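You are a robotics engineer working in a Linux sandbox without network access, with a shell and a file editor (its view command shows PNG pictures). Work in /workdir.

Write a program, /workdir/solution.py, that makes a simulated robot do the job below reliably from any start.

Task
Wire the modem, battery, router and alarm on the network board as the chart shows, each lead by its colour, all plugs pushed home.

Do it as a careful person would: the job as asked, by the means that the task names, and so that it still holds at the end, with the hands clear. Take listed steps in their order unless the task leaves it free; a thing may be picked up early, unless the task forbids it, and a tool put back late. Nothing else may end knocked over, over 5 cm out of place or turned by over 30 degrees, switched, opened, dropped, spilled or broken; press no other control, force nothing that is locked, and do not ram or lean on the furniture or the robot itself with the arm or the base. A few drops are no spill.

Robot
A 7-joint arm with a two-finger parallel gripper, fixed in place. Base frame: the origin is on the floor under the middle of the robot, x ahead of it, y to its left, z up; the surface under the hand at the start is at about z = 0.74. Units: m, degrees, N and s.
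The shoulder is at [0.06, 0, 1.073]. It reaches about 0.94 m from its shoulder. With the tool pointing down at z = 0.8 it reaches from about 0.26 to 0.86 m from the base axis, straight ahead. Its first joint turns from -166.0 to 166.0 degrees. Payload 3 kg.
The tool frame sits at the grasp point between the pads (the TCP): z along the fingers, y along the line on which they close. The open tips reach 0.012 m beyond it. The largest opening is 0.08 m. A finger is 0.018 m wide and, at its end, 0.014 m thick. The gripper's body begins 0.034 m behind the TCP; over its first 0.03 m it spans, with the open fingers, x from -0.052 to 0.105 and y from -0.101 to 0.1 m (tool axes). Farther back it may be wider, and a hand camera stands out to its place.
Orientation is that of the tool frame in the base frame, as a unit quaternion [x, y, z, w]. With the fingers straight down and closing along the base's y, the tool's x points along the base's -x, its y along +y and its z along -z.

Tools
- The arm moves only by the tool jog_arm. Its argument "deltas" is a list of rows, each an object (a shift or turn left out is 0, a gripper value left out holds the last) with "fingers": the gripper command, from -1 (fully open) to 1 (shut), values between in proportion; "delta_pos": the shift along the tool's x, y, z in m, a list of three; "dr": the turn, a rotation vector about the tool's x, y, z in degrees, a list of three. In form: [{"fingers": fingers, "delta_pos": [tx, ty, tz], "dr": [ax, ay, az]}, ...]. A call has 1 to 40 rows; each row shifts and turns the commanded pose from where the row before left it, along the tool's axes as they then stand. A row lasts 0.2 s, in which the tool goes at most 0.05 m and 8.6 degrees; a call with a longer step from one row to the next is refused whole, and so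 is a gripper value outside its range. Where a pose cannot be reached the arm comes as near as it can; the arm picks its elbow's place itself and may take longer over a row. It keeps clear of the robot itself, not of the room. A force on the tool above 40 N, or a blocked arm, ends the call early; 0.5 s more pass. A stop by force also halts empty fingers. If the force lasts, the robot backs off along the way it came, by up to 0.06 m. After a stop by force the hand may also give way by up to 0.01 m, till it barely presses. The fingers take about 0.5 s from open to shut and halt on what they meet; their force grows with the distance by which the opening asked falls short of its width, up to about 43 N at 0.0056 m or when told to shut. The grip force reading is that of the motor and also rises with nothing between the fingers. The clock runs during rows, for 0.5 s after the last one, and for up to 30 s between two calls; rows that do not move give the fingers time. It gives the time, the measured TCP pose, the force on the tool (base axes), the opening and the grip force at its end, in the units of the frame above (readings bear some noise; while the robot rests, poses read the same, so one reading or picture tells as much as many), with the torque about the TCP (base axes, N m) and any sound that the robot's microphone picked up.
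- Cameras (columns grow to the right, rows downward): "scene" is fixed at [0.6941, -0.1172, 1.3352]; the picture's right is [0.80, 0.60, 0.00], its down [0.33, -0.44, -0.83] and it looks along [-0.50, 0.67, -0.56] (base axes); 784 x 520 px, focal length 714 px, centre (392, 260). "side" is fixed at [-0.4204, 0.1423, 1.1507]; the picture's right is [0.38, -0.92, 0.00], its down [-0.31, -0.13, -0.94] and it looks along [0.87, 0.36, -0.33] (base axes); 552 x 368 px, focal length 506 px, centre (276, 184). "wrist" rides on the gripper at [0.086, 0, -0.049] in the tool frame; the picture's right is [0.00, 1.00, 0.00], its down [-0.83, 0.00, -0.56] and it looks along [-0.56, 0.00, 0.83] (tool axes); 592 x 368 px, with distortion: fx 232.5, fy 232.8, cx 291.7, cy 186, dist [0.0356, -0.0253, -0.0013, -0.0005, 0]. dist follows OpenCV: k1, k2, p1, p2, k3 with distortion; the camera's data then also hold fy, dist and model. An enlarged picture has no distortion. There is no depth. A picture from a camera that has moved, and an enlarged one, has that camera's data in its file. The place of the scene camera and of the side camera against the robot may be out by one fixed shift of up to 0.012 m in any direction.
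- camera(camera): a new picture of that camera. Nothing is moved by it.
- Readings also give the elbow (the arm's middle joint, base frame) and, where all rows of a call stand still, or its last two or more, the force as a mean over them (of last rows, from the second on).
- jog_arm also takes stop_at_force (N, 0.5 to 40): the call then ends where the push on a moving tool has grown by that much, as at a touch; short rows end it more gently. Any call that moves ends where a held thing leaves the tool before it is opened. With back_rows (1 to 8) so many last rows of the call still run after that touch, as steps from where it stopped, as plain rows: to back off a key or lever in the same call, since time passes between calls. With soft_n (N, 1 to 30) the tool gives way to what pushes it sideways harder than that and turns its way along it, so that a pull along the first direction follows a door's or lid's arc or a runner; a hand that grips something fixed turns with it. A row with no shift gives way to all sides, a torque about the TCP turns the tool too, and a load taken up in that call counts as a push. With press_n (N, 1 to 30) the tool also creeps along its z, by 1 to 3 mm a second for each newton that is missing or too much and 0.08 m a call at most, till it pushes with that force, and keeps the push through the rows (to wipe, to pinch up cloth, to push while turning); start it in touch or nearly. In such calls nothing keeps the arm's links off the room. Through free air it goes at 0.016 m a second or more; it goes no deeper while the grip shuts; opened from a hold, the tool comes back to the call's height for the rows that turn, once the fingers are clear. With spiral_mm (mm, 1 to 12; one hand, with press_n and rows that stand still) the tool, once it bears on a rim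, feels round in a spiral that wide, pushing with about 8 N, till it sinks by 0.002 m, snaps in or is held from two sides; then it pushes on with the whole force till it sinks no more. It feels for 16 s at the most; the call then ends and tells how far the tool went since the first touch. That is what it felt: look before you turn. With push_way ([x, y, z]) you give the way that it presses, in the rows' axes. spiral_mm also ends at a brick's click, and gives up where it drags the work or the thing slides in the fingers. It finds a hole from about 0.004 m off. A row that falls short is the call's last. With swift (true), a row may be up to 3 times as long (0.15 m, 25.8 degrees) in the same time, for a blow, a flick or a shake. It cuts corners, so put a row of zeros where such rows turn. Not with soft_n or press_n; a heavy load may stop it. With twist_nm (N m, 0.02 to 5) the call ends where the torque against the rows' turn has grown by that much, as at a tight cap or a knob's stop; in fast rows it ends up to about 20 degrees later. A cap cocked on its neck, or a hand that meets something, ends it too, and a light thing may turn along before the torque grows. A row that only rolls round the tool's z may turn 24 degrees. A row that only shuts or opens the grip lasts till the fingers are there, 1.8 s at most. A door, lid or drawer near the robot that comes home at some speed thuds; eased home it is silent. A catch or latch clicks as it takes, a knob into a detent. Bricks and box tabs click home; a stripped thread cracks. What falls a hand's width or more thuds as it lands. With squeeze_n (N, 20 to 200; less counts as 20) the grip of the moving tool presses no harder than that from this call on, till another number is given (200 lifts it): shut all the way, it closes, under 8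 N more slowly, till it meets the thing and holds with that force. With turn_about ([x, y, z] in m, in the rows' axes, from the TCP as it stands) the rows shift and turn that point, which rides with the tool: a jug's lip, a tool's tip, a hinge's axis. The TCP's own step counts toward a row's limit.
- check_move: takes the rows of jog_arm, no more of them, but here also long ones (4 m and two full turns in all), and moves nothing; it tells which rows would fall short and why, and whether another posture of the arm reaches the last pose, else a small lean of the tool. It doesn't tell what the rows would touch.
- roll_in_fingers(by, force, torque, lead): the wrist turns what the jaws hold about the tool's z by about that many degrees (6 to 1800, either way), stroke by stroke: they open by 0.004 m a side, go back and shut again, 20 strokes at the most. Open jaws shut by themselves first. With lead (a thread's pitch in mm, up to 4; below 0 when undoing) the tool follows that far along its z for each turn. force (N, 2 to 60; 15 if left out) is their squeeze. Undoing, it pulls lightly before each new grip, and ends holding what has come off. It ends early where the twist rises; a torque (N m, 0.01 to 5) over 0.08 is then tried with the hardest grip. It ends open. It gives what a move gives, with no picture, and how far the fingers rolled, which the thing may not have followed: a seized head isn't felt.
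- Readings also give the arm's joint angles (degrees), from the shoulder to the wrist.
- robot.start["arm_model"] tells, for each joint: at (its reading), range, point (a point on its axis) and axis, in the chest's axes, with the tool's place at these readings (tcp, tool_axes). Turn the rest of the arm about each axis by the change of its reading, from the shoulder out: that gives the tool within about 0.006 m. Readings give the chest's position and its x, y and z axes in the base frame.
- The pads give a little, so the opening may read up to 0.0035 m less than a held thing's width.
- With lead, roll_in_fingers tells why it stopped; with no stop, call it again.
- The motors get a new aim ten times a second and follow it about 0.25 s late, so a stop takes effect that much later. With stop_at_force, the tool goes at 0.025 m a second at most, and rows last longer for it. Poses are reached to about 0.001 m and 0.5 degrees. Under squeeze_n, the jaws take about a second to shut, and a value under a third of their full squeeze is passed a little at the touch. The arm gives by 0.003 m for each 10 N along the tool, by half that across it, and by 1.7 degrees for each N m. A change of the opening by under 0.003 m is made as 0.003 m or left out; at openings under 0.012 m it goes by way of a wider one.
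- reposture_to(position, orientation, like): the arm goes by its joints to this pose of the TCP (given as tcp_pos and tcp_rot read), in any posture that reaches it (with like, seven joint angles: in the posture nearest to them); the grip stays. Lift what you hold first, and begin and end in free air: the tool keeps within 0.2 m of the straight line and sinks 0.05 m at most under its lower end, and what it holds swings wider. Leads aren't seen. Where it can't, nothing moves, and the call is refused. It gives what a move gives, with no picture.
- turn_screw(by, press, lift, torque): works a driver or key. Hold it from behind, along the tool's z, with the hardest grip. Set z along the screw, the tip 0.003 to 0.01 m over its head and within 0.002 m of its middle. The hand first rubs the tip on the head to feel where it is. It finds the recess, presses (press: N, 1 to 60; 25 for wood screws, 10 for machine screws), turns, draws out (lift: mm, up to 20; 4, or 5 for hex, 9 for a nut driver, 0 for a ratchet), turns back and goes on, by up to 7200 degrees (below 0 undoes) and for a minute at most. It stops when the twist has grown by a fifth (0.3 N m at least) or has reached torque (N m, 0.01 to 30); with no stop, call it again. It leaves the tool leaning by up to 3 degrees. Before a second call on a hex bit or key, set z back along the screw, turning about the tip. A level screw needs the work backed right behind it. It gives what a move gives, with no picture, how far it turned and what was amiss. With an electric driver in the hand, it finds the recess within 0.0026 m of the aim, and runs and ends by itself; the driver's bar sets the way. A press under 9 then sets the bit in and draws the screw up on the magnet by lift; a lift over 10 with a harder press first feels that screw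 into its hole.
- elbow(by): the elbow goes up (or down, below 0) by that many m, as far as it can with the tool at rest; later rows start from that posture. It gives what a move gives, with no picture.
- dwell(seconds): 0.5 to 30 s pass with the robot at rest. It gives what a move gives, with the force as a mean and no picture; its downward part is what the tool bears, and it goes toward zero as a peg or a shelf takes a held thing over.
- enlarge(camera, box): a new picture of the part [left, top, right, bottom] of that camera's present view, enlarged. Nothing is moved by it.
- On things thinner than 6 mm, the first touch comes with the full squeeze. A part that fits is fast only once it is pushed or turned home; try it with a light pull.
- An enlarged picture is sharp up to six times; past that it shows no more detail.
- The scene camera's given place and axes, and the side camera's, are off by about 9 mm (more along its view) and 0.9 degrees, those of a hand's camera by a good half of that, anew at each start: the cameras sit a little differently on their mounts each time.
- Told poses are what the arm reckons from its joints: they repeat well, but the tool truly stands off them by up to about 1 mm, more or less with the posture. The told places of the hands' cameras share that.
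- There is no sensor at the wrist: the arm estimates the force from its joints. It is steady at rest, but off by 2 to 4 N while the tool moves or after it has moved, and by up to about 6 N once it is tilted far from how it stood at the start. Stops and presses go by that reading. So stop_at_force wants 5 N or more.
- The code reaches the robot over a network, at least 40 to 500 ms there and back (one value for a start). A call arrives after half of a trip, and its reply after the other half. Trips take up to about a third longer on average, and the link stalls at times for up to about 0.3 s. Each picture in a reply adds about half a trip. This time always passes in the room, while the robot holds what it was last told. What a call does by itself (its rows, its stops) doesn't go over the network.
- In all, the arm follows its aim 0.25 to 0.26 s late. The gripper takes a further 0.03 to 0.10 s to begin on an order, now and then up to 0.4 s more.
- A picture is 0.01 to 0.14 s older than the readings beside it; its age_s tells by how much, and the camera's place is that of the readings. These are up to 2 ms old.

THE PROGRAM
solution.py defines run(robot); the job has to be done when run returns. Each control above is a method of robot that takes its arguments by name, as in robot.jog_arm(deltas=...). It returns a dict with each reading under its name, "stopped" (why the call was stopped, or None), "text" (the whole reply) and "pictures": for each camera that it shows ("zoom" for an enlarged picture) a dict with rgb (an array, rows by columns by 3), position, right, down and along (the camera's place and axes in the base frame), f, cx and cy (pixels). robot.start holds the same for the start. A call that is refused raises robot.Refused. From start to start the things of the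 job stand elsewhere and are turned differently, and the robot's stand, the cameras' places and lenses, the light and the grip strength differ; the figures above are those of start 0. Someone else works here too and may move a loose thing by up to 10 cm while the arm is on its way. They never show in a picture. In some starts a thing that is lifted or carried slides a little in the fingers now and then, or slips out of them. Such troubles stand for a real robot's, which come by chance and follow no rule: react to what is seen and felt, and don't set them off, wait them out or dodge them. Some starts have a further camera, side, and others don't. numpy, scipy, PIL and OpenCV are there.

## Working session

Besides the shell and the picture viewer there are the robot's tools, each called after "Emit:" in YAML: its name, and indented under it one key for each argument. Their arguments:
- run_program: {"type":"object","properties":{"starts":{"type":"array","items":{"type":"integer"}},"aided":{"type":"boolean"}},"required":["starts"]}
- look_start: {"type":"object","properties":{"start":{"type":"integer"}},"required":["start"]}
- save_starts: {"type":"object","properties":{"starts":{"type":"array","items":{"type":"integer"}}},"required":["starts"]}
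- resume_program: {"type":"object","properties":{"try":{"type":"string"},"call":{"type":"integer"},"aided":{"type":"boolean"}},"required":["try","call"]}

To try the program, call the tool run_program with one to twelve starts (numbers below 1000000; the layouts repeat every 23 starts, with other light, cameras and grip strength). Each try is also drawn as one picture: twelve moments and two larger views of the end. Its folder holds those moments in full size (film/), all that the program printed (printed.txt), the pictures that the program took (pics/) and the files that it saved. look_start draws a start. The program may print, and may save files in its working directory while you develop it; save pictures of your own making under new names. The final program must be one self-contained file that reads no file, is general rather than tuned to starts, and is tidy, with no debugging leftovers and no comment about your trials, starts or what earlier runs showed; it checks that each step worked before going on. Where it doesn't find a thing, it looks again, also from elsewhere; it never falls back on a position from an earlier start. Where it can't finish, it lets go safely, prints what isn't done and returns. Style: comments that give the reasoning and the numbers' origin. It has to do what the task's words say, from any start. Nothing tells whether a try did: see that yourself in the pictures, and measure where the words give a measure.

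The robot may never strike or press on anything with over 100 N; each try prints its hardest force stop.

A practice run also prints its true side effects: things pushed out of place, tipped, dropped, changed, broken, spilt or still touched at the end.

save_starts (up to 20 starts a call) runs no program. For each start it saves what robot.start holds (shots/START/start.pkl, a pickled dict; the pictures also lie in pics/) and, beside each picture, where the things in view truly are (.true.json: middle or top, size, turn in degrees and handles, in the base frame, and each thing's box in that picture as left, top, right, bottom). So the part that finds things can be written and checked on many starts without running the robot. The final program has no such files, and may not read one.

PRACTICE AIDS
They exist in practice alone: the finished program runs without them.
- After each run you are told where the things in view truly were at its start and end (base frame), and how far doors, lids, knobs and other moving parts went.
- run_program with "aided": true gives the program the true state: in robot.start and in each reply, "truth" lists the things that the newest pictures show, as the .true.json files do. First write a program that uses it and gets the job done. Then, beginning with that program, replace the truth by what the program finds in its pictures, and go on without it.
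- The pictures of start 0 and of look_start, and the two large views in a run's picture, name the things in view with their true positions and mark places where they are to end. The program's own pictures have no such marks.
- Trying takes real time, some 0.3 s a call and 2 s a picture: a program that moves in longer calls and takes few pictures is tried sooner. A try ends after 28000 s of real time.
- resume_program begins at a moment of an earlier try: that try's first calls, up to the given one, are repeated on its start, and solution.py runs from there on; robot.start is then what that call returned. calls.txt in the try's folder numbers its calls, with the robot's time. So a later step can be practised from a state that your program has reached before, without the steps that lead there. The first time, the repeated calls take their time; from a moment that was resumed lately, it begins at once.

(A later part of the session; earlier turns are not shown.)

Emit:
run_program:
  starts: [13,14,15,16,17,18,19,20,21,22]

```text
start 13: the program ran to its end; ended at 477 s after 352 calls; force stops 0; side effects: none; picture: runs/025_start13/film.png
truly, at the start (base frame, m): red lead middle [0.269, 0.669, 0.754]; red network plug middle [0.006, 0.675, 0.758], turned 89.0 degrees; red network plug middle [0.533, 0.664, 0.758], turned -91.0 degrees; black lead middle [0.188, 0.623, 0.754]; black power plug middle [0.051, 0.626, 0.758], turned 89.0 degrees; black power plug middle [0.325, 0.62, 0.758], turned -91.0 degrees; blue lead middle [0.327, 0.572, 0.755]; blue network plug middle [0.139, 0.576, 0.758], turned 89.0 degrees; blue network plug middle [0.515, 0.568, 0.758], turned -91.0 degrees; white lead middle [0.246, 0.526, 0.754]; white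 power plug middle [0.099, 0.529, 0.758], turned 89.0 degrees; white power plug middle [0.393, 0.523, 0.758], turned -91.0 degrees; network board middle [0.269, 0.664, 0.766], turned -1.0 degrees
truly, at the end (base frame, m): red lead middle [0.155, 0.601, 0.759]; red network plug middle [-0.017, 0.714, 0.773], turned -2.0 degrees; red network plug middle [0.34, 0.699, 0.773], turned -3.0 degrees; black lead middle [0.083, 0.634, 0.765]; black power plug middle [0.034, 0.71, 0.773], turned -3.0 degrees; black power plug middle [0.126, 0.706, 0.773], turned -2.0 degrees; blue lead middle [0.458, 0.593, 0.762]; blue network plug middle [0.411, 0.695, 0.774], turned -2.0 degrees; blue network plug middle [0.528, 0.69, 0.773], turned -2.0 degrees; white lead middle [0.229, 0.623, 0.762]; white power plug middle [0.181, 0.704, 0.773], turned -3.0 degrees; white power plug middle [0.271, 0.7, 0.773], turned -2.0 degrees; network board middle [0.262, 0.669, 0.766], turned -3.0 degrees
All eight plugs are home.

start 14: the program ran to its end; ended at 471 s after 333 calls; force stops 0; side effects: none; picture: runs/025_start14/film.png
truly, at the start (base frame, m): red lead middle [0.324, 0.617, 0.754]; red network plug middle [0.061, 0.634, 0.758], turned 86.0 degrees; red network plug middle [0.587, 0.599, 0.758], turned -94.0 degrees; black lead middle [0.241, 0.574, 0.754]; black power plug middle [0.105, 0.583, 0.758], turned 86.0 degrees; black power plug middle [0.378, 0.565, 0.758], turned -94.0 degrees; blue lead middle [0.378, 0.517, 0.755]; blue network plug middle [0.19, 0.529, 0.758], turned 86.0 degrees; blue network plug middle [0.566, 0.504, 0.758], turned -94.0 degrees; white lead middle [0.295, 0.474, 0.754]; white power plug middle [0.149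, 0.484, 0.758], turned 86.0 degrees; white power plug middle [0.441, 0.465, 0.758], turned -94.0 degrees; network board middle [0.324, 0.612, 0.766], turned -4.0 degrees
truly, at the end (base frame, m): red lead middle [0.217, 0.548, 0.759]; red network plug middle [0.046, 0.664, 0.773], turned -4.0 degrees; red network plug middle [0.403, 0.64, 0.773], turned -4.0 degrees; black lead middle [0.144, 0.582, 0.766]; black power plug middle [0.098, 0.659, 0.773], turned -4.0 degrees; black power plug middle [0.189, 0.653, 0.773], turned -4.0 degrees; blue lead middle [0.518, 0.533, 0.762]; blue network plug middle [0.473, 0.636, 0.773], turned -4.0 degrees; blue network plug middle [0.591, 0.628, 0.773], turned -4.0 degrees; white lead middle [0.29, 0.567, 0.762]; white power plug middle [0.244, 0.649, 0.773], turned -4.0 degrees; white power plug middle [0.333, 0.643, 0.773], turned -3.0 degrees; network board middle [0.324, 0.612, 0.766], turned -4.0 degrees
All eight plugs are home.

start 15: the program ran to its end; ended at 476 s after 351 calls; force stops 0; side effects: none; picture: runs/025_start15/film.png
truly, at the start (base frame, m): red lead middle [0.314, 0.651, 0.754]; red network plug middle [0.051, 0.658, 0.758], turned 88.0 degrees; red network plug middle [0.578, 0.644, 0.758], turned -92.0 degrees; black lead middle [0.233, 0.606, 0.754]; black power plug middle [0.096, 0.609, 0.758], turned 88.0 degrees; black power plug middle [0.37, 0.602, 0.758], turned -92.0 degrees; blue lead middle [0.372, 0.554, 0.755]; blue network plug middle [0.183, 0.559, 0.758], turned 88.0 degrees; blue network plug middle [0.56, 0.549, 0.758], turned -92.0 degrees; white lead middle [0.291, 0.508, 0.754]; white power plug middle [0.144, 0.512, 0.758], turned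 88.0 degrees; white power plug middle [0.437, 0.504, 0.758], turned -92.0 degrees; network board middle [0.314, 0.646, 0.766], turned -2.0 degrees
truly, at the end (base frame, m): red lead middle [0.191, 0.584, 0.759]; red network plug middle [0.021, 0.701, 0.773], turned -3.0 degrees; red network plug middle [0.378, 0.677, 0.773], turned -4.0 degrees; black lead middle [0.12, 0.619, 0.766]; black power plug middle [0.073, 0.696, 0.773], turned -4.0 degrees; black power plug middle [0.164, 0.69, 0.773], turned -3.0 degrees; blue lead middle [0.493, 0.57, 0.762]; blue network plug middle [0.448, 0.672, 0.773], turned -4.0 degrees; blue network plug middle [0.566, 0.665, 0.773], turned -4.0 degrees; white lead middle [0.266, 0.604, 0.762]; white power plug middle [0.219, 0.686, 0.773], turned -4.0 degrees; white power plug middle [0.308, 0.68, 0.773], turned -3.0 degrees; network board middle [0.299, 0.649, 0.766], turned -4.0 degrees
All eight plugs are home.

start 16: the program ran to its end; ended at 473 s after 354 calls; force stops 0; side effects: none; picture: runs/025_start16/film.png
truly, at the start (base frame, m): red lead middle [0.334, 0.629, 0.754]; red network plug middle [0.07, 0.629, 0.758], turned 90.0 degrees; red network plug middle [0.597, 0.628, 0.758], turned -90.0 degrees; black lead middle [0.254, 0.581, 0.754]; black power plug middle [0.117, 0.581, 0.758], turned 90.0 degrees; black power plug middle [0.39, 0.581, 0.758], turned -90.0 degrees; blue lead middle [0.393, 0.533, 0.755]; blue network plug middle [0.205, 0.533, 0.758], turned 90.0 degrees; blue network plug middle [0.582, 0.532, 0.758], turned -90.0 degrees; white lead middle [0.313, 0.485, 0.754]; white power plug middle [0.167, 0.485, 0.758], turned 90.0 degrees; white power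 plug middle [0.46, 0.484, 0.758], turned -90.0 degrees
truly, at the end (base frame, m): red lead middle [0.21, 0.557, 0.759]; red network plug middle [0.037, 0.669, 0.773], turned -2.0 degrees; red network plug middle [0.395, 0.654, 0.773], turned -3.0 degrees; black lead middle [0.138, 0.589, 0.766]; black power plug middle [0.089, 0.665, 0.773], turned -3.0 degrees; black power plug middle [0.18, 0.661, 0.773], turned -2.0 degrees; blue lead middle [0.511, 0.549, 0.762]; blue network plug middle [0.465, 0.651, 0.773], turned -3.0 degrees; blue network plug middle [0.583, 0.645, 0.773], turned -2.0 degrees; white lead middle [0.283, 0.578, 0.762]; white power plug middle [0.236, 0.659, 0.773], turned -3.0 degrees; white power plug middle [0.325, 0.655, 0.773], turned -2.0 degrees; network board middle [0.316, 0.624, 0.766], turned -3.0 degrees
All eight plugs are home.

start 17: the program ran to its end; ended at 456 s after 355 calls; force stops 0; side effects: none; picture: runs/025_start17/film.png
truly, at the start (base frame, m): red lead middle [0.346, 0.611, 0.754]; red network plug middle [0.082, 0.613, 0.758], turned 90.0 degrees; red network plug middle [0.609, 0.609, 0.758], turned -91.0 degrees; black lead middle [0.265, 0.564, 0.754]; black power plug middle [0.129, 0.565, 0.758], turned 90.0 degrees; black power plug middle [0.402, 0.563, 0.758], turned -91.0 degrees; blue lead middle [0.405, 0.515, 0.755]; blue network plug middle [0.217, 0.516, 0.758], turned 90.0 degrees; blue network plug middle [0.593, 0.513, 0.758], turned -91.0 degrees; white lead middle [0.325, 0.467, 0.754]; white power plug middle [0.178, 0.468, 0.758], turned 90.0 degrees; white power plug middle [0.471, 0.466, 0.758], turned -91.0 degrees
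truly, at the end (base frame, m): red lead middle [0.223, 0.543, 0.759]; red network plug middle [0.052, 0.657, 0.773], turned -2.0 degrees; red network plug middle [0.409, 0.639, 0.773], turned -3.0 degrees; black lead middle [0.151, 0.577, 0.765]; black power plug middle [0.103, 0.653, 0.773], turned -3.0 degrees; black power plug middle [0.194, 0.648, 0.773], turned -2.0 degrees; blue lead middle [0.526, 0.533, 0.762]; blue network plug middle [0.479, 0.636, 0.773], turned -3.0 degrees; blue network plug middle [0.597, 0.63, 0.773], turned -3.0 degrees; white lead middle [0.298, 0.564, 0.763]; white power plug middle [0.25, 0.645, 0.773], turned -3.0 degrees; white power plug middle [0.339, 0.641, 0.773], turned -2.0 degrees; network board middle [0.331, 0.61, 0.766], turned -3.0 degrees
All eight plugs are home.

start 18: the program ran to its end; ended at 541 s after 337 calls; force stops 0; side effects: none; picture: runs/025_start18/film.png
truly, at the start (base frame, m): red lead middle [0.285, 0.619, 0.754]; red network plug middle [0.021, 0.627, 0.758], turned 88.0 degrees; red network plug middle [0.548, 0.612, 0.758], turned -92.0 degrees; black lead middle [0.203, 0.574, 0.754]; black power plug middle [0.067, 0.577, 0.758], turned 88.0 degrees; black power plug middle [0.34, 0.57, 0.758], turned -92.0 degrees; blue lead middle [0.342, 0.522, 0.755]; blue network plug middle [0.154, 0.527, 0.758], turned 88.0 degrees; blue network plug middle [0.53, 0.517, 0.758], turned -92.0 degrees; white lead middle [0.261, 0.476, 0.754]; white power plug middle [0.114, 0.48, 0.758], turned 88.0 degrees; white power plug middle [0.407, 0.472, 0.758], turned -92.0 degrees; network board middle [0.285, 0.614, 0.766], turned -2.0 degrees
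truly, at the end (base frame, m): red lead middle [0.18, 0.547, 0.759]; red network plug middle [0.004, 0.656, 0.773], turned -2.0 degrees; red network plug middle [0.363, 0.646, 0.773], turned -2.0 degrees; black lead middle [0.106, 0.578, 0.766]; black power plug middle [0.056, 0.653, 0.773], turned -2.0 degrees; black power plug middle [0.148, 0.651, 0.773], turned -1.0 degrees; blue lead middle [0.482, 0.543, 0.762]; blue network plug middle [0.433, 0.644, 0.773], turned -2.0 degrees; blue network plug middle [0.551, 0.641, 0.773], turned -2.0 degrees; white lead middle [0.252, 0.568, 0.763]; white power plug middle [0.203, 0.649, 0.773], turned -2.0 degrees; white power plug middle [0.292, 0.646, 0.773], turned -1.0 degrees; network board middle [0.285, 0.615, 0.766], turned -2.0 degrees
All eight plugs are home.

start 19: the program ran to its end; ended at 493 s after 363 calls; force stops 0; side effects: none; picture: runs/025_start19/film.png
truly, at the start (base frame, m): red lead middle [0.447, 0.513, 0.754]; red network plug middle [0.184, 0.532, 0.758], turned 86.0 degrees; red network plug middle [0.71, 0.494, 0.758], turned -94.0 degrees; black lead middle [0.364, 0.471, 0.754]; black power plug middle [0.227, 0.48, 0.758], turned 86.0 degrees; black power plug middle [0.5, 0.461, 0.758], turned -94.0 degrees; blue lead middle [0.5, 0.413, 0.755]; blue network plug middle [0.312, 0.426, 0.758], turned 86.0 degrees; blue network plug middle [0.688, 0.399, 0.758], turned -94.0 degrees; white lead middle [0.416, 0.37, 0.754]; white power plug middle [0.27, 0.381, 0.758], turned 86.0 degrees; white power plug middle [0.563, 0.36, 0.758], turned -94.0 degrees; network board middle [0.446, 0.508, 0.766], turned -4.0 degrees
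truly, at the end (base frame, m): red lead middle [0.323, 0.451, 0.759]; red network plug middle [0.157, 0.573, 0.773], turned -5.0 degrees; red network plug middle [0.513, 0.538, 0.773], turned -6.0 degrees; black lead middle [0.253, 0.488, 0.765]; black power plug middle [0.208, 0.566, 0.773], turned -6.0 degrees; black power plug middle [0.299, 0.557, 0.773], turned -5.0 degrees; blue lead middle [0.624, 0.427, 0.762]; blue network plug middle [0.583, 0.531, 0.773], turned -6.0 degrees; blue network plug middle [0.7, 0.519, 0.773], turned -6.0 degrees; white lead middle [0.398, 0.468, 0.763]; white power plug middle [0.355, 0.552, 0.773], turned -6.0 degrees; white power plug middle [0.443, 0.543, 0.773], turned -5.0 degrees; network board middle [0.433, 0.512, 0.766], turned -6.0 degrees
All eight plugs are home.

start 20: the program ran to its end; ended at 525 s after 327 calls; force stops 0; side effects: none; picture: runs/025_start20/film.png
truly, at the start (base frame, m): red lead middle [0.326, 0.587, 0.754]; red network plug middle [0.063, 0.569, 0.758], turned 94.0 degrees; red network plug middle [0.589, 0.604, 0.758], turned -86.0 degrees; black lead middle [0.25, 0.533, 0.754]; black power plug middle [0.113, 0.524, 0.758], turned 94.0 degrees; black power plug middle [0.386, 0.542, 0.758], turned -86.0 degrees; blue lead middle [0.392, 0.495, 0.755]; blue network plug middle [0.204, 0.482, 0.758], turned 94.0 degrees; blue network plug middle [0.58, 0.508, 0.758], turned -86.0 degrees; white lead middle [0.316, 0.441, 0.754]; white power plug middle [0.169, 0.431, 0.758], turned 94.0 degrees; white power plug middle [0.462, 0.451, 0.758], turned -86.0 degrees; network board middle [0.326, 0.581, 0.766], turned 4.0 degrees
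truly, at the end (base frame, m): red lead middle [0.229, 0.504, 0.759]; red network plug middle [0.044, 0.597, 0.773], turned 5.0 degrees; red network plug middle [0.401, 0.621, 0.773], turned 4.0 degrees; black lead middle [0.152, 0.528, 0.765]; black power plug middle [0.096, 0.598, 0.773], turned 3.0 degrees; black power plug middle [0.187, 0.605, 0.773], turned 4.0 degrees; blue lead middle [0.53, 0.53, 0.762]; blue network plug middle [0.471, 0.626, 0.773], turned 4.0 degrees; blue network plug middle [0.589, 0.634, 0.773], turned 4.0 degrees; white lead middle [0.299, 0.533, 0.763]; white power plug middle [0.242, 0.608, 0.773], turned 3.0 degrees; white power plug middle [0.331, 0.614, 0.773], turned 4.0 degrees; network board middle [0.326, 0.582, 0.766], turned 4.0 degrees
All eight plugs are home.

start 21: the program ran to its end; ended at 77 s after 36 calls; force stops 0; side effects: none; picture: runs/025_start21/film.png
truly, at the start (base frame, m): red lead middle [0.333, 0.599, 0.754]; red network plug middle [0.07, 0.593, 0.758], turned 91.0 degrees; red network plug middle [0.597, 0.605, 0.758], turned -89.0 degrees; black lead middle [0.254, 0.55, 0.754]; black power plug middle [0.118, 0.547, 0.758], turned 91.0 degrees; black power plug middle [0.391, 0.553, 0.758], turned -89.0 degrees; blue lead middle [0.395, 0.505, 0.755]; blue network plug middle [0.207, 0.501, 0.758], turned 91.0 degrees; blue network plug middle [0.584, 0.509, 0.758], turned -89.0 degrees; white lead middle [0.316, 0.455, 0.754]; white power plug middle [0.17, 0.452, 0.758], turned 91.0 degrees; white power plug middle [0.463, 0.458, 0.758], turned -89.0 degrees
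truly, at the end (base frame, m): red lead middle [0.333, 0.599, 0.754]; red network plug middle [0.07, 0.593, 0.758], turned 91.0 degrees; red network plug middle [0.597, 0.605, 0.758], turned -89.0 degrees; black lead middle [0.254, 0.55, 0.754]; black power plug middle [0.118, 0.547, 0.758], turned 91.0 degrees; black power plug middle [0.391, 0.553, 0.758], turned -89.0 degrees; blue lead middle [0.395, 0.505, 0.755]; blue network plug middle [0.207, 0.501, 0.758], turned 91.0 degrees; blue network plug middle [0.584, 0.509, 0.758], turned -89.0 degrees; white lead middle [0.316, 0.455, 0.754]; white power plug middle [0.17, 0.452, 0.758], turned 91.0 degrees; white power plug middle [0.463, 0.458, 0.758], turned -89.0 degrees; wiring chart middle [0.31, 0.982, 0.873], turned -8.0 degrees; network board middle [0.333, 0.594, 0.766], turned 1.0 degrees
Setback: the arm does not reach its pose.
Setback: the arm does not reach its pose.
Setback: the arm does not reach its pose.
Setback: the arm does not reach its pose.
Setback: the arm does not reach its pose.
Not done: the black plug in modem POWER, the black plug in battery OUT A, the white plug in battery OUT B, the white plug in router POWER, the red plug in modem LAN, the red plug in router WAN, the blue plug in alarm LAN, the blue plug in router LAN.

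start 22: the program ran to its end; ended at 539 s after 381 calls; force stops 0; side effects: none; picture: runs/025_start22/film.png
truly, at the start (base frame, m): red lead middle [0.312, 0.669, 0.754]; red network plug middle [0.049, 0.662, 0.758], turned 91.0 degrees; red network plug middle [0.576, 0.675, 0.758], turned -89.0 degrees; black lead middle [0.234, 0.619, 0.754]; black power plug middle [0.097, 0.615, 0.758], turned 91.0 degrees; black power plug middle [0.37, 0.622, 0.758], turned -89.0 degrees; blue lead middle [0.375, 0.574, 0.755]; blue network plug middle [0.186, 0.57, 0.758], turned 91.0 degrees; blue network plug middle [0.563, 0.579, 0.758], turned -89.0 degrees; white lead middle [0.296, 0.524, 0.754]; white power plug middle [0.149, 0.521, 0.758], turned 91.0 degrees; white power plug middle [0.443, 0.528, 0.758], turned -89.0 degrees
truly, at the end (base frame, m): red lead middle [0.172, 0.599, 0.759]; red network plug middle [0.0, 0.713, 0.773], turned -3.0 degrees; red network plug middle [0.358, 0.696, 0.773], turned -3.0 degrees; black lead middle [0.1, 0.632, 0.766]; black power plug middle [0.052, 0.708, 0.773], turned -3.0 degrees; black power plug middle [0.143, 0.704, 0.773], turned -2.0 degrees; blue lead middle [0.472, 0.591, 0.763]; blue network plug middle [0.427, 0.692, 0.774], turned -4.0 degrees; blue network plug middle [0.546, 0.686, 0.773], turned -2.0 degrees; white lead middle [0.247, 0.62, 0.762]; white power plug middle [0.199, 0.701, 0.773], turned -3.0 degrees; white power plug middle [0.288, 0.697, 0.773], turned -2.0 degrees; network board middle [0.279, 0.666, 0.766], turned -3.0 degrees
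All eight plugs are home.
```

```bash
cd /workdir; ls; ls runs | tail -20; cat runs/025_start21/printed.txt; cat runs/025_start21/calls.txt; ls runs/025_start21 runs/025_start21/pics
```

```text
build.sh
dev
pics
runs
shots
solution.py
src
start0
view
022_start31
022_start51
022_start77
023_start54
023_start55
023_start74
023_start77
023_start80
024_start92
024_start97
025_start13
025_start14
025_start15
025_start16
025_start17
025_start18
025_start19
025_start20
025_start21
025_start22
Setback: the arm does not reach its pose.
Setback: the arm does not reach its pose.
Setback: the arm does not reach its pose.
Setback: the arm does not reach its pose.
Setback: the arm does not reach its pose.
Not done: the black plug in modem POWER, the black plug in battery OUT A, the white plug in battery OUT B, the white plug in router POWER, the red plug in modem LAN, the red plug in router WAN, the blue plug in alarm LAN, the blue plug in router LAN.
1 4.3 s jog_arm
2 4.6 s enlarge
3 10.3 s jog_arm
4 11.4 s elbow
5 12.4 s jog_arm
6 13.6 s elbow
7 14.6 s jog_arm
8 15.8 s elbow
9 20.2 s jog_arm
10 21.4 s elbow
11 22.4 s jog_arm
12 22.7 s enlarge
13 28.7 s jog_arm
14 30.1 s elbow
15 31.2 s jog_arm
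16 32.5 s elbow
17 33.7 s jog_arm
18 35.1 s elbow
19 39.6 s jog_arm
20 40.0 s enlarge
21 45.8 s jog_arm
22 46.8 s jog_arm
23 48.0 s jog_arm
24 52.5 s jog_arm
25 52.8 s enlarge
26 58.7 s jog_arm
27 59.7 s jog_arm
28 60.7 s jog_arm
29 65.2 s jog_arm
30 65.5 s enlarge
31 71.2 s jog_arm
32 72.6 s elbow
33 73.6 s jog_arm
34 74.8 s elbow
35 75.8 s jog_arm
36 77.0 s elbow
runs/025_start21:
calls.txt
film
film.png
pics
printed.txt
solution.py

runs/025_start21/pics:
000_scene.json
000_scene.png
000_side.json
000_side.png
000_wrist.json
000_wrist.png
002_zoom.json
002_zoom.png
015_zoom.json
015_zoom.png
026_zoom.json
026_zoom.png
033_zoom.json
033_zoom.png
040_zoom.json
040_zoom.png
```

```bash
cd /workdir; cat src/c_arm.py
```

```text
# ---------------------------------------------------------------- the arm

class Arm:
    """Moves the hand frame and takes pictures with the hand camera."""

    def __init__(self, robot):
        self.robot = robot
        self.reply = robot.start
        self.aim = self.hand  # rows count from the commanded pose, so it is tracked here
        self.shoulder = np.array(robot.start["chest position"]) + (0.06, 0, 0)  # as described
        self.lens = robot.start["pictures"]["wrist"]
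        self.camera = inverse(self.hand) @ told_frame(self.lens)
        self.mount = np.eye(4)
        self.snapped = False

    @property
    def hand(self):
        tool = np.eye(4)
        tool[:3, :3] = Rotation.from_quat(self.reply["tcp_rot"]).as_matrix()
        tool[:3, 3] = self.reply["tcp_pos"]
        return tool @ HAND_TO_TOOL

    @property
    def gap(self):
        return self.reply["finger_gap"]

    @property
    def force(self):
        return np.array(self.reply["force"])

    def overreach(self, hand):
        """By how much a pose lies beyond the arm's reach.  The wrist's last two joints sit
        0.207 m behind the TCP and 0.088 m aside; arm and forearm span 0.719 m, of which
        0.011 m are left so that the elbow is never quite straight."""
        wrist = carry(hand, (0, 0, 0.207)) - self.shoulder
        along = wrist @ hand[:3, 2]
        return np.hypot(along, np.linalg.norm(wrist - along * hand[:3, 2]) - 0.088) - 0.708

    def first_in_reach(self, hands):
        return next((hand for hand in hands if self.overreach(hand) < -0.005), hands[-1])

    def spare_turn(self, frame):
        """The least turn that brings a frame's heading within the last joint's range, which
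        runs from 119 degrees right of the arm to 209 left; 9 are kept in hand."""
        x, y, _, heading, _, _ = numbers(frame)
        arm = np.degrees(np.arctan2(y, x))
        low, high = max(arm - 110, -78), min(arm + 200, 278)
        if low <= heading <= high:
            return 0.0
        return min((low - heading) % 360, -((heading - high) % 360), key=abs)

    def call(self, control, **arguments):
        try:
            return control(**arguments)
        except self.robot.Refused as refusal:
            raise Setback(f"a call was refused: {refusal}") from None

    def jog(self, rows, **options):
        self.reply = self.call(self.robot.jog_arm, deltas=rows, **options)
        self.snapped |= "snap" in str(self.reply.get("heard"))
        if self.reply["stopped"]:
            self.aim = self.hand
        return not self.reply["stopped"]

    def go(self, *targets, step=0.035, **options):
        """Through the targets, by step (m) and 7 degrees a row at most, which is safely under a
        row's limit of 0.05 m and 8.6 degrees.  False if stopped."""
        frames = [self.aim]
        for target in targets:
            start, end = numbers(frames[-1]), numbers(target)
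            change = abs(end - start)
            count = int(max(np.linalg.norm(change[:3]) / step, change[3:].sum() / 7)) + 1
            frames += [pose(*at) for at in np.linspace(start, end, count + 1)[1:]]
        rows = []
        for a, b in zip(frames, frames[1:]):
            move = inverse(a @ HAND_TO_TOOL) @ b @ HAND_TO_TOOL
            rows.append({"delta_pos": move[:3, 3].tolist(),
                         "dr": Rotation.from_matrix(move[:3, :3]).as_rotvec(degrees=True).tolist()})
        if not all(self.jog(rows[first:first + 40], **options) for first in range(0, len(rows), 40)):
            return False
        self.aim = frames[-1]
        return True

    def travel(self, *targets, **options):
        """A move through free air, which must arrive."""
        for way in (targets, targets[-1:], targets[-1:]):
            if not self.go(*way, **options):
                raise Setback("the arm was " + self.reply["stopped"].split(";")[0])
            distance, angle = apart(self.hand, self.aim)
            if distance < 0.002 and angle < 1:  # twice what poses are reached to
                return
            self.aim = self.hand
            self.raise_elbow()
        if distance > 0.005 or angle > 2:
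            raise Setback("the arm does not reach its pose")

    def raise_elbow(self):
        """Left to itself the elbow drifts aside, move by move, till the first joint runs out
        of range.  The third joint tells how far: it is at 0 with the elbow on top."""
        if abs(self.reply["joint angles"][2]) > 25:
            self.reply = self.call(self.robot.elbow, by=0.4)

    def feel(self, target):
        """A move that ends at a touch: 8 N is twice the force reading's error.  A stop comes
        0.25 s late, so the last 8 mm, where a touch is likely, go at under 8 mm a second."""
        way = self.aim[:3, 3] - target[:3, 3]
        length = np.linalg.norm(way)
        if length > 0.01:
            near = shifted(target, way * 0.008 / length)
            if not self.go(near, step=0.003, stop_at_force=8):
                return False
        return self.go(target, step=0.0015, stop_at_force=8)

    def rise(self, height):
        """Straight up to that height, if the hand is under it."""
        if self.aim[2, 3] < height:
            self.go(shifted(self.aim, (0, 0, height - self.aim[2, 3])), step=0.02)

    def open_to(self, gap):
        self.jog([{"fingers": 1 - 2 * min(gap, 0.08) / 0.08}])

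    def look(self, point=None, radius=None, box=None):
        """A view of all that the hand camera sees, of a box in it, or of a point's surroundings."""
        size = np.array(self.lens["rgb"].shape[1::-1])
        if point is not None:
            seen = carry(inverse(self.hand @ self.camera @ self.mount), point)
            half = np.minimum(self.lens["f"] * radius / seen[2] * size / size[1], size / 2)
            middle = self.lens["f"] * seen[:2] / seen[2] + (self.lens["cx"], self.lens["cy"])
            middle = np.clip(middle, half, size - half)
            box = [*middle - half, *middle + half]
        box = [int(edge) for edge in ([0, 0, *size] if box is None else box)]
        picture = self.call(self.robot.enlarge, camera="wrist", box=box)["pictures"]["zoom"]
        # The picture's own position is up to 2 mm off the TCP's readings, which steer the hand.
        told = told_frame(picture)
        told[:3, 3] = (self.hand @ self.camera)[:3, 3]
        return View(picture, told, self.mount)

    def face(self, point, heading, pitch, distance):
        """Go where the point is in the middle of the picture.  The elbow is folded shut 0.5 m
        inside the arm's reach, so a point near the robot is looked at more from above."""
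        for steeper in (0, 8, 16, 24):
            hand = pose(heading=heading, pitch=pitch + steeper)
            hand = shifted(hand, point - carry(hand @ self.camera @ self.mount, (0, 0, distance)))
            if self.overreach(hand) > -0.45:
                break
        self.travel(hand)
```

```bash
cd /workdir; cat src/d_job.py
```

```text
# ---------------------------------------------------------------- the job

TRAVEL_HIGH = 0.10       # TCP over the board: the fingertips clear the boxes and all cords
CARRY_HIGH = 0.045       # a carried plug's axis over the board: clear of seated plugs
SURVEY_HIGH = 0.31       # the whole board is in view, and the fingers clear the chart's top
OVERLOOK = pose(0, -0.15, SURVEY_HIGH, 90)
OPEN_V = -0.08           # from here outward there are no seated plugs, and their cords hang slack
LEANS = (5, 10, 15, 20)  # with more, the camera would touch the board as a plug is taken
PLAY = 0.009             # the fingers open so much wider than a plug; more would catch cords
AJAR = 0.004             # fingers that push with their tips are all but shut, free of any squeeze
ATTEMPTS, ROUNDS = 5, 3


def tips_at(frame, pitch):
    """The pitched hand's pose that has the fingertips, which are 18 mm wide, over a frame's
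    origin, with their lowest corner at its height."""
    return frame @ pose(z=0.009 * abs(np.sin(np.radians(pitch))), pitch=pitch) @ pose(z=TIP)


def grasp(lying, lean):
    """The hand's pose for a plug's level frame: 1 mm behind the body's middle, to keep off
    the box, and 1.5 mm over its underside, to keep off the board."""
    return tips_at(lying @ pose(-0.001, 0, 0.0015 - AXIS_HIGH), -lean)


def between_pads(grip):
    """A plug's frame in the hand, less what the flat pads rule out: it can only slide and pitch."""
    x, _, z, _, _, pitch = numbers(grip)
    return pose(x, 0, z, pitch=pitch)


class Job:
    def __init__(self, robot):
        self.arm = Arm(robot)
        self.board = None
        self.calibrated = False
        self.displaced = 0.0  # how far the hand has moved the board's middle along the row
        self.grip = None      # the held plug's frame in the hand
        self.home = set()     # the sockets whose plugs have snapped in

    def heading(self):
        """The hand's heading when it faces the sockets."""
        return numbers(self.board @ pose(heading=90))[3]

    def on_board(self, frame):
        """A frame's u, v and height."""
        return (inverse(self.board) @ frame)[:3, 3]

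    def free_sockets(self):
        return [socket for socket in SOCKETS if socket not in self.home]

    # ------------------------------------------------------------ finding the board

    def find_board(self):
        """Look where the fixed cameras look, then around the arm, till the boxes show."""
        arm = self.arm
        floor = TABLE_Z + BOARD_THICK if self.board is None else self.board[2, 3]
        places = []
        for name, picture in arm.robot.start["pictures"].items():
            if name != "wrist":
                origin, along = np.array(picture["position"]), np.array(picture["along"])
                places.append(origin + along * (floor - origin[2]) / along[2])
        for way in [np.degrees(np.arctan2(y, x)) for x, y, _ in places] + [60, 90, 30, 0, -30, -60]:
            arm.rise(floor + SURVEY_HIGH)
            arm.travel(pose(0, 0, floor + SURVEY_HIGH + 0.05, way) @ pose(0.5))
            ahead = pose(0, 0, floor, way) @ pose(0.65)
            rough, score = match_board(arm.look(), ahead, 0.3, np.arange(0, 360, 4))
            if score > 0.6 and self.match_from_above(rough):  # a part of the row is enough here
                return
        raise Setback("the board is not in sight")

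    def match_from_above(self, guess):
        """Go over the board and find it near the guess; someone may have moved it by 0.1 m.
        The true boxes correlate by 0.9."""
        self.arm.travel(guess @ OVERLOOK)
        self.arm.raise_elbow()
        board, score = match_board(self.arm.look(), guess, 0.14, np.arange(-24, 25, 3))
        if score < 0.75:
            return False
        # Unless the board has moved, its sockets have told its place better than the boxes can.
        distance, angle = apart(guess, board)
        self.board = guess if self.calibrated and distance < 0.004 and angle < 0.7 else board
        return True

    def calibrate(self):
        """Find the camera's mount and the board's frame from the sockets.  Seen from all
        sides they part the camera's place from the board's; from near and far, its turn."""
        arm = self.arm
        arm.open_to(0.08)
        views = []
        for u, turn, pitch, distance in (
                (-0.18, 0, 0, 0.33), (-0.18, 0, -25, 0.25), (-0.18, 35, -15, 0.25), (-0.25, 35, -10, 0.15),
                (-0.11, 0, 0, 0.14), (-0.11, -35, -15, 0.16), (0.04, -35, -15, 0.25), (0.04, 0, -15, 0.16),
                (0.13, 0, -25, 0.25)):
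            point = carry(self.board, (u, 0, SOCKET_HIGH))
            arm.face(point, self.heading() + turn, pitch, distance)
            views.append(arm.look(point, 0.34 * distance))
        board, mount = self.board, arm.mount
        for span in (0.025, 0.004):  # the first round brings all sockets near their marks
            sightings = []
            for view in views:
                view.frame = view.told @ mount
                sightings += match_sockets(view, board, SOCKETS, span)
            if len(sightings) < 15:  # three readings for each of the ten unknowns
                raise Setback("too few sockets are seen")
            board, mount, miss = fit_to_sockets(sightings, self.board, arm.mount, calibrate=True)
        if miss > 0.001:  # five times a sighting's error
            raise Setback("the sockets' sightings disagree")
        self.board, arm.mount, self.calibrated = board, mount, True

    def survey(self):
        """End up over the board, knowing where it is now."""
        if self.board is None or not self.match_from_above(self.board):
            self.find_board()
        if not self.calibrated:
            self.calibrate()
        if apart(self.arm.hand, self.board @ OVERLOOK)[0] > 0.03:
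            self.match_from_above(self.board)

    # ------------------------------------------------------------ moving the board

    def push_board(self, side, distance):
        """Push the board's right (1) or left (-1) edge, near its front corner, with the
        fingertips.  A push so far off the middle also swings the board round, so that the
        corner comes forward by 0.6 of what it goes along the row; the fingers follow it."""
        arm = self.arm
        inward = -side * self.board[:3, 0]
        way = 0.85 * inward - 0.53 * self.board[:3, 1]
        # The fingertips come down 9 mm off the edge, leaning no more than the reach demands.
        spot = pose(side * (BOARD_U + 0.018), BOARD_FRONT + 0.02, 0.002 - BOARD_THICK, 90 + 90 * side)
        hand = arm.first_in_reach([tips_at(self.board @ spot, pitch) for pitch in (0, 12, 18, 24, 30)])
        arm.open_to(AJAR)
        arm.travel(shifted(hand, (0, 0, TRAVEL_HIGH)), shifted(hand, (0, 0, 0.03)))
        arm.feel(hand)
        if apart(arm.hand, hand)[0] > 0.005:
            raise Setback("the fingers do not get down beside the board")
        # The push takes about 19 N.  The arm gives by 5 mm, and leaning fingers tend to ride up.
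        sink = 0.0
        for gone in np.arange(-0.01, distance + 0.001, 0.005):
            shift = inward * (0.014 + min(gone, 0)) + way * max(gone, 0)
            if not arm.go(shifted(hand, shift - (0, 0, sink)), step=0.002):
                break
            sink = np.clip(sink + arm.hand[2, 3] - hand[2, 3] - 0.001, 0, 0.008)
        arm.go(shifted(arm.hand, -0.008 * inward + (0, 0, 0.002)), step=0.005)
        arm.rise(self.board[2, 3] + TRAVEL_HIGH)
        before = carry(self.board, BOARD_MIDDLE)
        self.survey()
        moved = (carry(self.board, BOARD_MIDDLE) - before) @ inward
        if moved < 0.002:
            raise Setback("the board does not move")
        self.displaced -= side * min(moved, distance)  # more than that was not this push's doing

    def lack_of_reach(self, socket):
        return self.arm.overreach(grasp(self.board @ seat(socket), LEANS[-1]))

    def bring_board_in_reach(self):
        """Draw the board nearer while a socket is barely in reach.  A socket at the pushed end
        gains 0.7 of the corner's way, and the board's middle moves by 0.6 of it."""
        self.survey()
        while abs(self.displaced) < 0.06:
            farthest = max(self.free_sockets(), key=self.lack_of_reach)
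            lack = self.lack_of_reach(farthest)
            if lack < -0.008:
                return
            self.push_board(np.sign(SOCKETS[farthest]), min((lack + 0.017) / 0.7, 0.04))

    def put_board_back(self):
        """Nothing may end 0.05 m out of place; 0.01 m are kept in hand."""
        while abs(self.displaced) > 0.04:
            self.survey()
            self.push_board(np.sign(self.displaced), 0.03)

    # ------------------------------------------------------------ finding a plug

    def loose_plugs(self, views, plug, socket):
        """Where the lead's loose plugs seem to lie, the likeliest for this socket first.  While
        both are loose, that is the one on the socket's side, so that the cord is not crossed."""
        eye = views[0].frame[:3, 3]

        def at_height(point, height):  # what is seen in line with the point
            return eye + (point - eye) * (self.board[2, 3] + height - eye[2]) / (point[2] - eye[2])

        seated = [at_height((self.board @ seat(end))[:3, 3], AXIS_HIGH) for end in self.home]
        spots = []
        for score, frame in spot_plugs(views, self.board, plug, np.arange(-0.42, 0.42, MAP_STEP),
                                       np.arange(-0.28, 0, MAP_STEP)):
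            if any(np.linalg.norm(frame[:3, 3] - point) < 0.015 for point in seated):
                continue
            u, v, _ = self.on_board(frame)
            if abs(u) > BOARD_U or v < BOARD_FRONT:
                frame[:3, 3] = at_height(frame[:3, 3], AXIS_HIGH - BOARD_THICK)
            if self.arm.overreach(grasp(self.squared(frame), LEANS[-1])) < 0:
                spots.append((score, frame))
        # A plug in plain view scores over 0.7; one against a box about 0.5, as a bend of cord may.
        ends = [end for end in CHART[plug.colour] if end not in self.home]
        sure = len(spots) >= len(ends) and spots[len(ends) - 1][0] > 0.6
        frames = [frame for _, frame in spots[:3]]
        if len(ends) == 2:
            count = 2 if sure else 3
            frames[:count] = sorted(frames[:count], key=lambda frame: self.on_board(frame)[0],
                                    reverse=socket == max(ends, key=SOCKETS.get))
        return frames

    def sight_plug(self, plug, spot):
        """The frame of the plug at a spot, from two close views: one from the side and one from
        above its grasp.  A true plug has most of its outline on edges, a stretch of cord a third."""
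        arm = self.arm
        point, heading = spot[:3, 3], numbers(spot)[3]
        aside = self.heading() - heading
        arm.face(point, heading + np.copysign(max(abs(aside), 45), aside), -10, 0.19)
        views = [arm.look(point, 0.05)]
        around = np.arange(-0.04, 0.04, MAP_STEP)
        for _, lying in spot_plugs(views, pose(*point - (0, 0, AXIS_HIGH)), plug, around, around)[:1]:
            lying, share = fit_plug(views, plug, lying, (4, 4, 1, 10, 3, 3), 0.004)
            if share > 0.45:
                hands = [shifted(grasp(self.squared(lying), lean), (0, 0, 0.06)) for lean in LEANS]
                arm.open_to(plug.width + PLAY)
                arm.travel(arm.first_in_reach(hands))
                views.append(arm.look(lying[:3, 3], 0.035))
                lying, share = fit_plug(views, plug, lying, (4, 4, 4, 5, 3, 3), 0.004)
                if share > 0.55:
                    return lying
        raise Setback(f"no {plug.colour} plug lies there")

    def find_plug(self, plug, socket):
        """The frame of the loose plug for a socket.  If it does not show from over the
        board's middle, it is looked for from nearer, along the board."""
        arm = self.arm
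        for u in (None, -0.2, 0.0, 0.2):
            if u is None:
                views = [arm.look(box=[left, 0, left + 320, 200]) for left in (0, 272)]
            else:
                arm.face(carry(self.board, (u, -0.12, 0)), self.heading(), -5, 0.25)
                views = [arm.look()]
            for spot in self.loose_plugs(views, plug, socket):
                try:
                    return self.sight_plug(plug, spot)
                except Setback:
                    arm.rise(self.board[2, 3] + TRAVEL_HIGH)
        raise Setback(f"no loose {plug.colour} plug is seen")

    def plug_at(self, plug, socket):
        """How far short of home the socket's plug is, or None if it has none.  From afar a
        plug has over 0.6 of its outline on edges, an empty socket 0.3 at most."""
        view = self.arm.look((self.board @ seat(socket))[:3, 3], 0.04)
        fits = [fit_plug([view], plug, self.board @ seat(socket, out), (4, 2, 0.1, 1, 0.3, 0.3), 0.003)
                for out in (0, 0.004, 0.008)]
        frame, share = max(fits, key=lambda fit: fit[1])
        out = -BODY_HALF - self.on_board(frame)[1]
        return out if share > 0.45 and out < plug.nose else None

    # ------------------------------------------------------------ taking a plug

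    def squared(self, lying):
        """A lying plug's frame as the shutting fingers leave it: level, and turned to a
        heading that the wrist can take."""
        x, y, z, heading, _, _ = numbers(lying)
        return pose(x, y, z, heading + self.arm.spare_turn(lying))

    def lean_for(self, socket):
        """The least lean that has the socket in reach, with 0.025 m over to make up for a slide."""
        return next((lean for lean in LEANS
                     if self.arm.overreach(grasp(self.board @ seat(socket), lean)) < -0.025), LEANS[-1])

    def check_hold(self, plug):
        if abs(self.arm.gap + 0.0011 - plug.width) > 0.001:  # the pads give by 1.1 mm
            raise Setback(f"the fingers do not hold the {plug.colour} plug")

    def drag_clear(self, lying):
        """Press a fingertip on a plug that the fingers cannot get round, and draw it toward
        the middle of the board's open part, or off the board's edge if it lies beside that."""
        arm = self.arm
        arm.rise(self.board[2, 3] + TRAVEL_HIGH)
        arm.open_to(AJAR)
        u, v, height = self.on_board(lying)
        if abs(u) > BOARD_U:
            way = (np.copysign(0.02, u), 0, 0)
        elif v < BOARD_FRONT:
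            way = (0, -0.012, 0)  # a finger's thickness, for the table may end soon
        else:
            way = (0, np.copysign(0.03, -0.11 - v), 0)
        hand = self.board @ pose(u, min(v + 0.003, -0.013), height + TIP, 90)
        arm.travel(shifted(hand, (0, 0, 0.05)))
        arm.feel(hand)
        pressed = shifted(arm.hand, (0, 0, -0.002))
        arm.go(pressed)
        arm.go(shifted(pressed, self.board[:3, :3] @ way), step=0.003, stop_at_force=15)

    def take(self, plug, lying, socket):
        arm = self.arm
        squared = self.squared(lying)
        lean = self.lean_for(socket)
        # Beside the boxes a leaning hand's body would come down on them.
        if self.on_board(squared)[1] > OPEN_V and squared[:3, 0] @ self.board[:3, 1] < 0.8:
            lean = LEANS[0]
        hand = grasp(squared, lean)
        askew = abs(arm.spare_turn(lying))
        if askew:
            arm.open_to(plug.width + PLAY + 0.025 * np.sin(np.radians(askew)))
        arm.travel(shifted(hand, (0, 0, 0.045)))
        arm.feel(hand)
        # A finger may end on a cord; 6 mm higher than planned it still holds the body's upper half.
        if arm.hand[2, 3] > hand[2, 3] + 0.006:
            self.drag_clear(lying)
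            raise Setback(f"the fingers do not get round the {plug.colour} plug")
        arm.open_to(0)
        self.check_hold(plug)
        self.grip = between_pads(inverse(arm.hand) @ squared @ pose(pitch=numbers(lying)[5]))

    def take_at_socket(self, plug, socket, out):
        """Grip a plug that sticks in its socket, and give way to it so that it is not wedged."""
        arm = self.arm
        sticking = self.board @ seat(socket, out)
        hand = grasp(sticking, self.lean_for(socket))
        arm.open_to(plug.width + PLAY)
        arm.travel(shifted(hand, (0, 0, 0.04) - 0.004 * self.board[:3, 1]))
        arm.feel(hand)
        arm.open_to(0)
        self.check_hold(plug)
        arm.go(arm.hand)
        self.grip = between_pads(inverse(arm.hand) @ sticking)

    def measure_grip(self, plug):
        """Follow the plug if it has slid.  It turns about the pads, mostly nose up, as the
        cord drags.  A true fit has over 0.8 of its outline on edges, a false one under 0.65."""
        arm = self.arm
        self.check_hold(plug)
        view = arm.look((arm.hand @ self.grip)[:3, 3], 0.022)
        best = 0
        for pitch in (0, -15, 15):
            guess = arm.hand @ pose(z=-0.004, pitch=pitch) @ pose(z=0.004) @ self.grip
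            seen, share = fit_plug([view], plug, guess, (0.4, 1, 0.4, 1, 1, 3), 0.003, held=True)
            if share > best:
                best, grip = share, between_pads(inverse(arm.hand) @ seen)
            if best > 0.8:
                break
        if best < 0.4:
            raise Setback(f"the {plug.colour} plug does not show between the fingers")
        if best > 0.7:
            self.grip = grip

    def let_go(self):
        """Leave a held plug in the socket that it has entered, or lay it on the board.  Then rise."""
        arm = self.arm
        if self.grip is not None and arm.gap > 0.005:
            u, v, height = self.on_board(arm.hand @ self.grip)
            if v < -BODY_HALF - 0.007:
                clear = np.clip((u, v), (0.04 - BOARD_U, -0.17), (BOARD_U - 0.04, -0.06)) - (u, v)
                arm.go(shifted(arm.aim, self.board[:3, :2] @ clear), step=0.005, stop_at_force=8)
                arm.feel(shifted(arm.aim, (0, 0, AXIS_HIGH + 0.001 - height)))
        self.grip = None
        if 0.005 < arm.gap < 0.02:
            arm.open_to(arm.gap + PLAY)
        if self.board is not None:
            arm.rise(self.board[2, 3] + TRAVEL_HIGH)

    # ------------------------------------------------------------ plugging in

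    def holding(self, socket, out, aside=0.0, up=0.0):
        """The hand's pose that has the held plug so far short of home."""
        return self.board @ pose(aside, 0, up) @ seat(socket, out) @ inverse(self.grip)

    def short_of_home(self):
        return -BODY_HALF - self.on_board(self.arm.hand @ self.grip)[1]

    def lift(self):
        """A cord may run under a seated plug, so its plug is drawn into the open before it rises."""
        arm = self.arm
        _, v, height = self.on_board(arm.hand @ self.grip)
        raised = shifted(arm.aim, (0, 0, 0.008))
        drawn = shifted(raised, self.board[:3, 1] * min(OPEN_V - v, 0))
        arm.travel(raised, drawn, shifted(drawn, (0, 0, CARRY_HIGH - height - 0.008)), step=0.01)

    def sight_socket(self, socket):
        """Correct the board's frame by the sockets in view.  The hand stands 0.05 m aside, so
        that the fingers do not hide the socket, on the side where seated plugs are farther."""
        def room(side):
            gaps = [side * (SOCKETS[other] - SOCKETS[socket]) for other in self.home]
            return min([gap for gap in gaps if gap > 0] + [0.1]), -side * SOCKETS[socket]

        self.arm.travel(self.holding(socket, 0.04, 0.05 * max((-1, 1), key=room), 0.036), step=0.015)
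        view = self.arm.look(socket_point(self.board, socket), 0.06)
        found = match_sockets(view, self.board, self.free_sockets(), 0.012)
        if not found:
            raise Setback(f"{socket} is not where it was")
        self.board, _, _ = fit_to_sockets(found, self.board, self.arm.mount, calibrate=False)

    def check_approach(self, socket):
        """Pitched forward by over 8 degrees, the fingers would meet the box before the plug is home."""
        hand = self.holding(socket, 0)
        if self.arm.overreach(hand) > 0 or numbers(hand)[5] > 8:
            raise Setback(f"the plug sits wrong in the fingers for {socket}")

    def enter(self, plug, socket):
        """Bring the plug's nose into the socket.  8 N find the hole without moving the board."""
        arm = self.arm
        self.check_approach(socket)
        arm.travel(self.holding(socket, 0.05, 0, 0.006), step=0.015)
        for _ in range(2):
            for out in (0.03, plug.nose + 0.003):
                self.measure_grip(plug)
                self.check_approach(socket)
                if not arm.feel(self.holding(socket, out)):
                    self.check_hold(plug)
            way = (arm.hand @ HAND_TO_TOOL)[:3, :3].T @ self.board[:3, 1]
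            arm.snapped = False
            arm.jog([{}] * 5, press_n=8, push_way=way.tolist(), spiral_mm=4)
            arm.aim = arm.hand
            self.check_hold(plug)
            if arm.snapped or self.short_of_home() < plug.nose - 0.003:
                return
            arm.travel(self.holding(socket, 0.04), step=0.005)
        raise Setback(f"the {plug.colour} plug does not find {socket}")

    def push_on(self, enough):
        """Push by millimetres, some 3 N each, giving way to what would wedge the plug."""
        arm = self.arm
        way = self.board[:3, 1]
        for _ in range(25):  # the longest nose, the arm's give and the board's slide
            push = -arm.force @ way
            sideways = arm.force + push * way
            give = sideways / 8000 if np.linalg.norm(sideways) > 5 else 0  # about a third of it
            if enough(push) or not arm.go(shifted(arm.aim, 0.001 * way + give)):
                return

    def push_home(self, plug):
        """True if the plug snaps in.  That takes about 12 N, which near its ends is all that the
        loose board bears; if it slides 5 mm, the plug is wedged and wants a new grip."""
        arm = self.arm
        self.push_on(lambda push: arm.snapped or push > 22 or self.short_of_home() < -0.005)
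        if arm.snapped:
            # The bottom lies up to 2 mm beyond the snap, and the plug rubs with 9 N on the way.
            bottom = self.short_of_home() - 0.0025
            self.push_on(lambda push: push > 14 or self.short_of_home() < bottom)
        arm.go(arm.hand)
        self.check_hold(plug)
        return arm.snapped

    def holds_fast(self):
        """Try the plug with a light pull.  A loose one follows; at a latched one the arm
        gives by under 2 mm before the pull ends."""
        arm = self.arm
        before = self.short_of_home()
        arm.feel(shifted(arm.aim, -0.009 * self.board[:3, 1]))
        return self.short_of_home() - before < 0.004

    def plug_in(self, plug, socket):
        self.survey()
        if self.lack_of_reach(socket) > 0:
            self.bring_board_in_reach()
        out = self.plug_at(plug, socket)
        if out is None:
            self.take(plug, self.find_plug(plug, socket), socket)
            self.lift()
            self.sight_socket(socket)
            self.enter(plug, socket)
            done = self.push_home(plug)
        else:
            self.arm.snapped = False
            self.take_at_socket(plug, socket, out)
            done = self.push_home(plug) or self.holds_fast()
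        if not done:
            raise Setback(f"the {plug.colour} plug has not snapped into {socket}")
        self.home.add(socket)
        self.let_go()

    def check(self):
        """Strike off what is not seen to be home.  From up here the board's place is only
        known to some 3 mm, so each plug is compared with the line that the others form.
        Seated plugs keep within 0.5 mm of it; one that has not snapped stands 3 mm out."""
        self.survey()
        outs = {socket: self.plug_at(Plug(colour), socket) for colour, socket in ORDER}
        outs = {socket: out for socket, out in outs.items() if out is not None}
        self.home &= set(outs)
        if len(outs) > 4:
            slope, middle = siegelslopes(list(outs.values()), [SOCKETS[socket] for socket in outs])
            self.home -= {socket for socket, out in outs.items()
                          if out > middle + slope * SOCKETS[socket] + 0.0012}

    def persist(self, step, *arguments):
        """Try a step till it works, letting go after each setback."""
        for _ in range(ATTEMPTS):
            try:
                step(*arguments)
                return True
            except (Setback, ValueError, cv2.error) as setback:  # a fit may find nothing to work on
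                print(f"Setback: {setback}.")
                self.let_go()
        return False

    def work(self):
        if not self.persist(self.survey):
            return
        for _ in range(ROUNDS):
            self.persist(self.bring_board_in_reach)
            for colour, socket in ORDER:
                if socket not in self.home:
                    self.persist(self.plug_in, Plug(colour), socket)
            self.persist(self.put_board_back)
            self.persist(self.check)
            if not self.free_sockets():
                return


def run(robot):
    job = Job(robot)
    try:
        job.work()
    except Setback as setback:
        print(f"Stopped while letting go: {setback}.")
    missing = [f"the {colour} plug in {socket}" for colour, socket in ORDER if socket not in job.home]
    print("Not done: " + ", ".join(missing) + "." if missing else "All eight plugs are home.")
```

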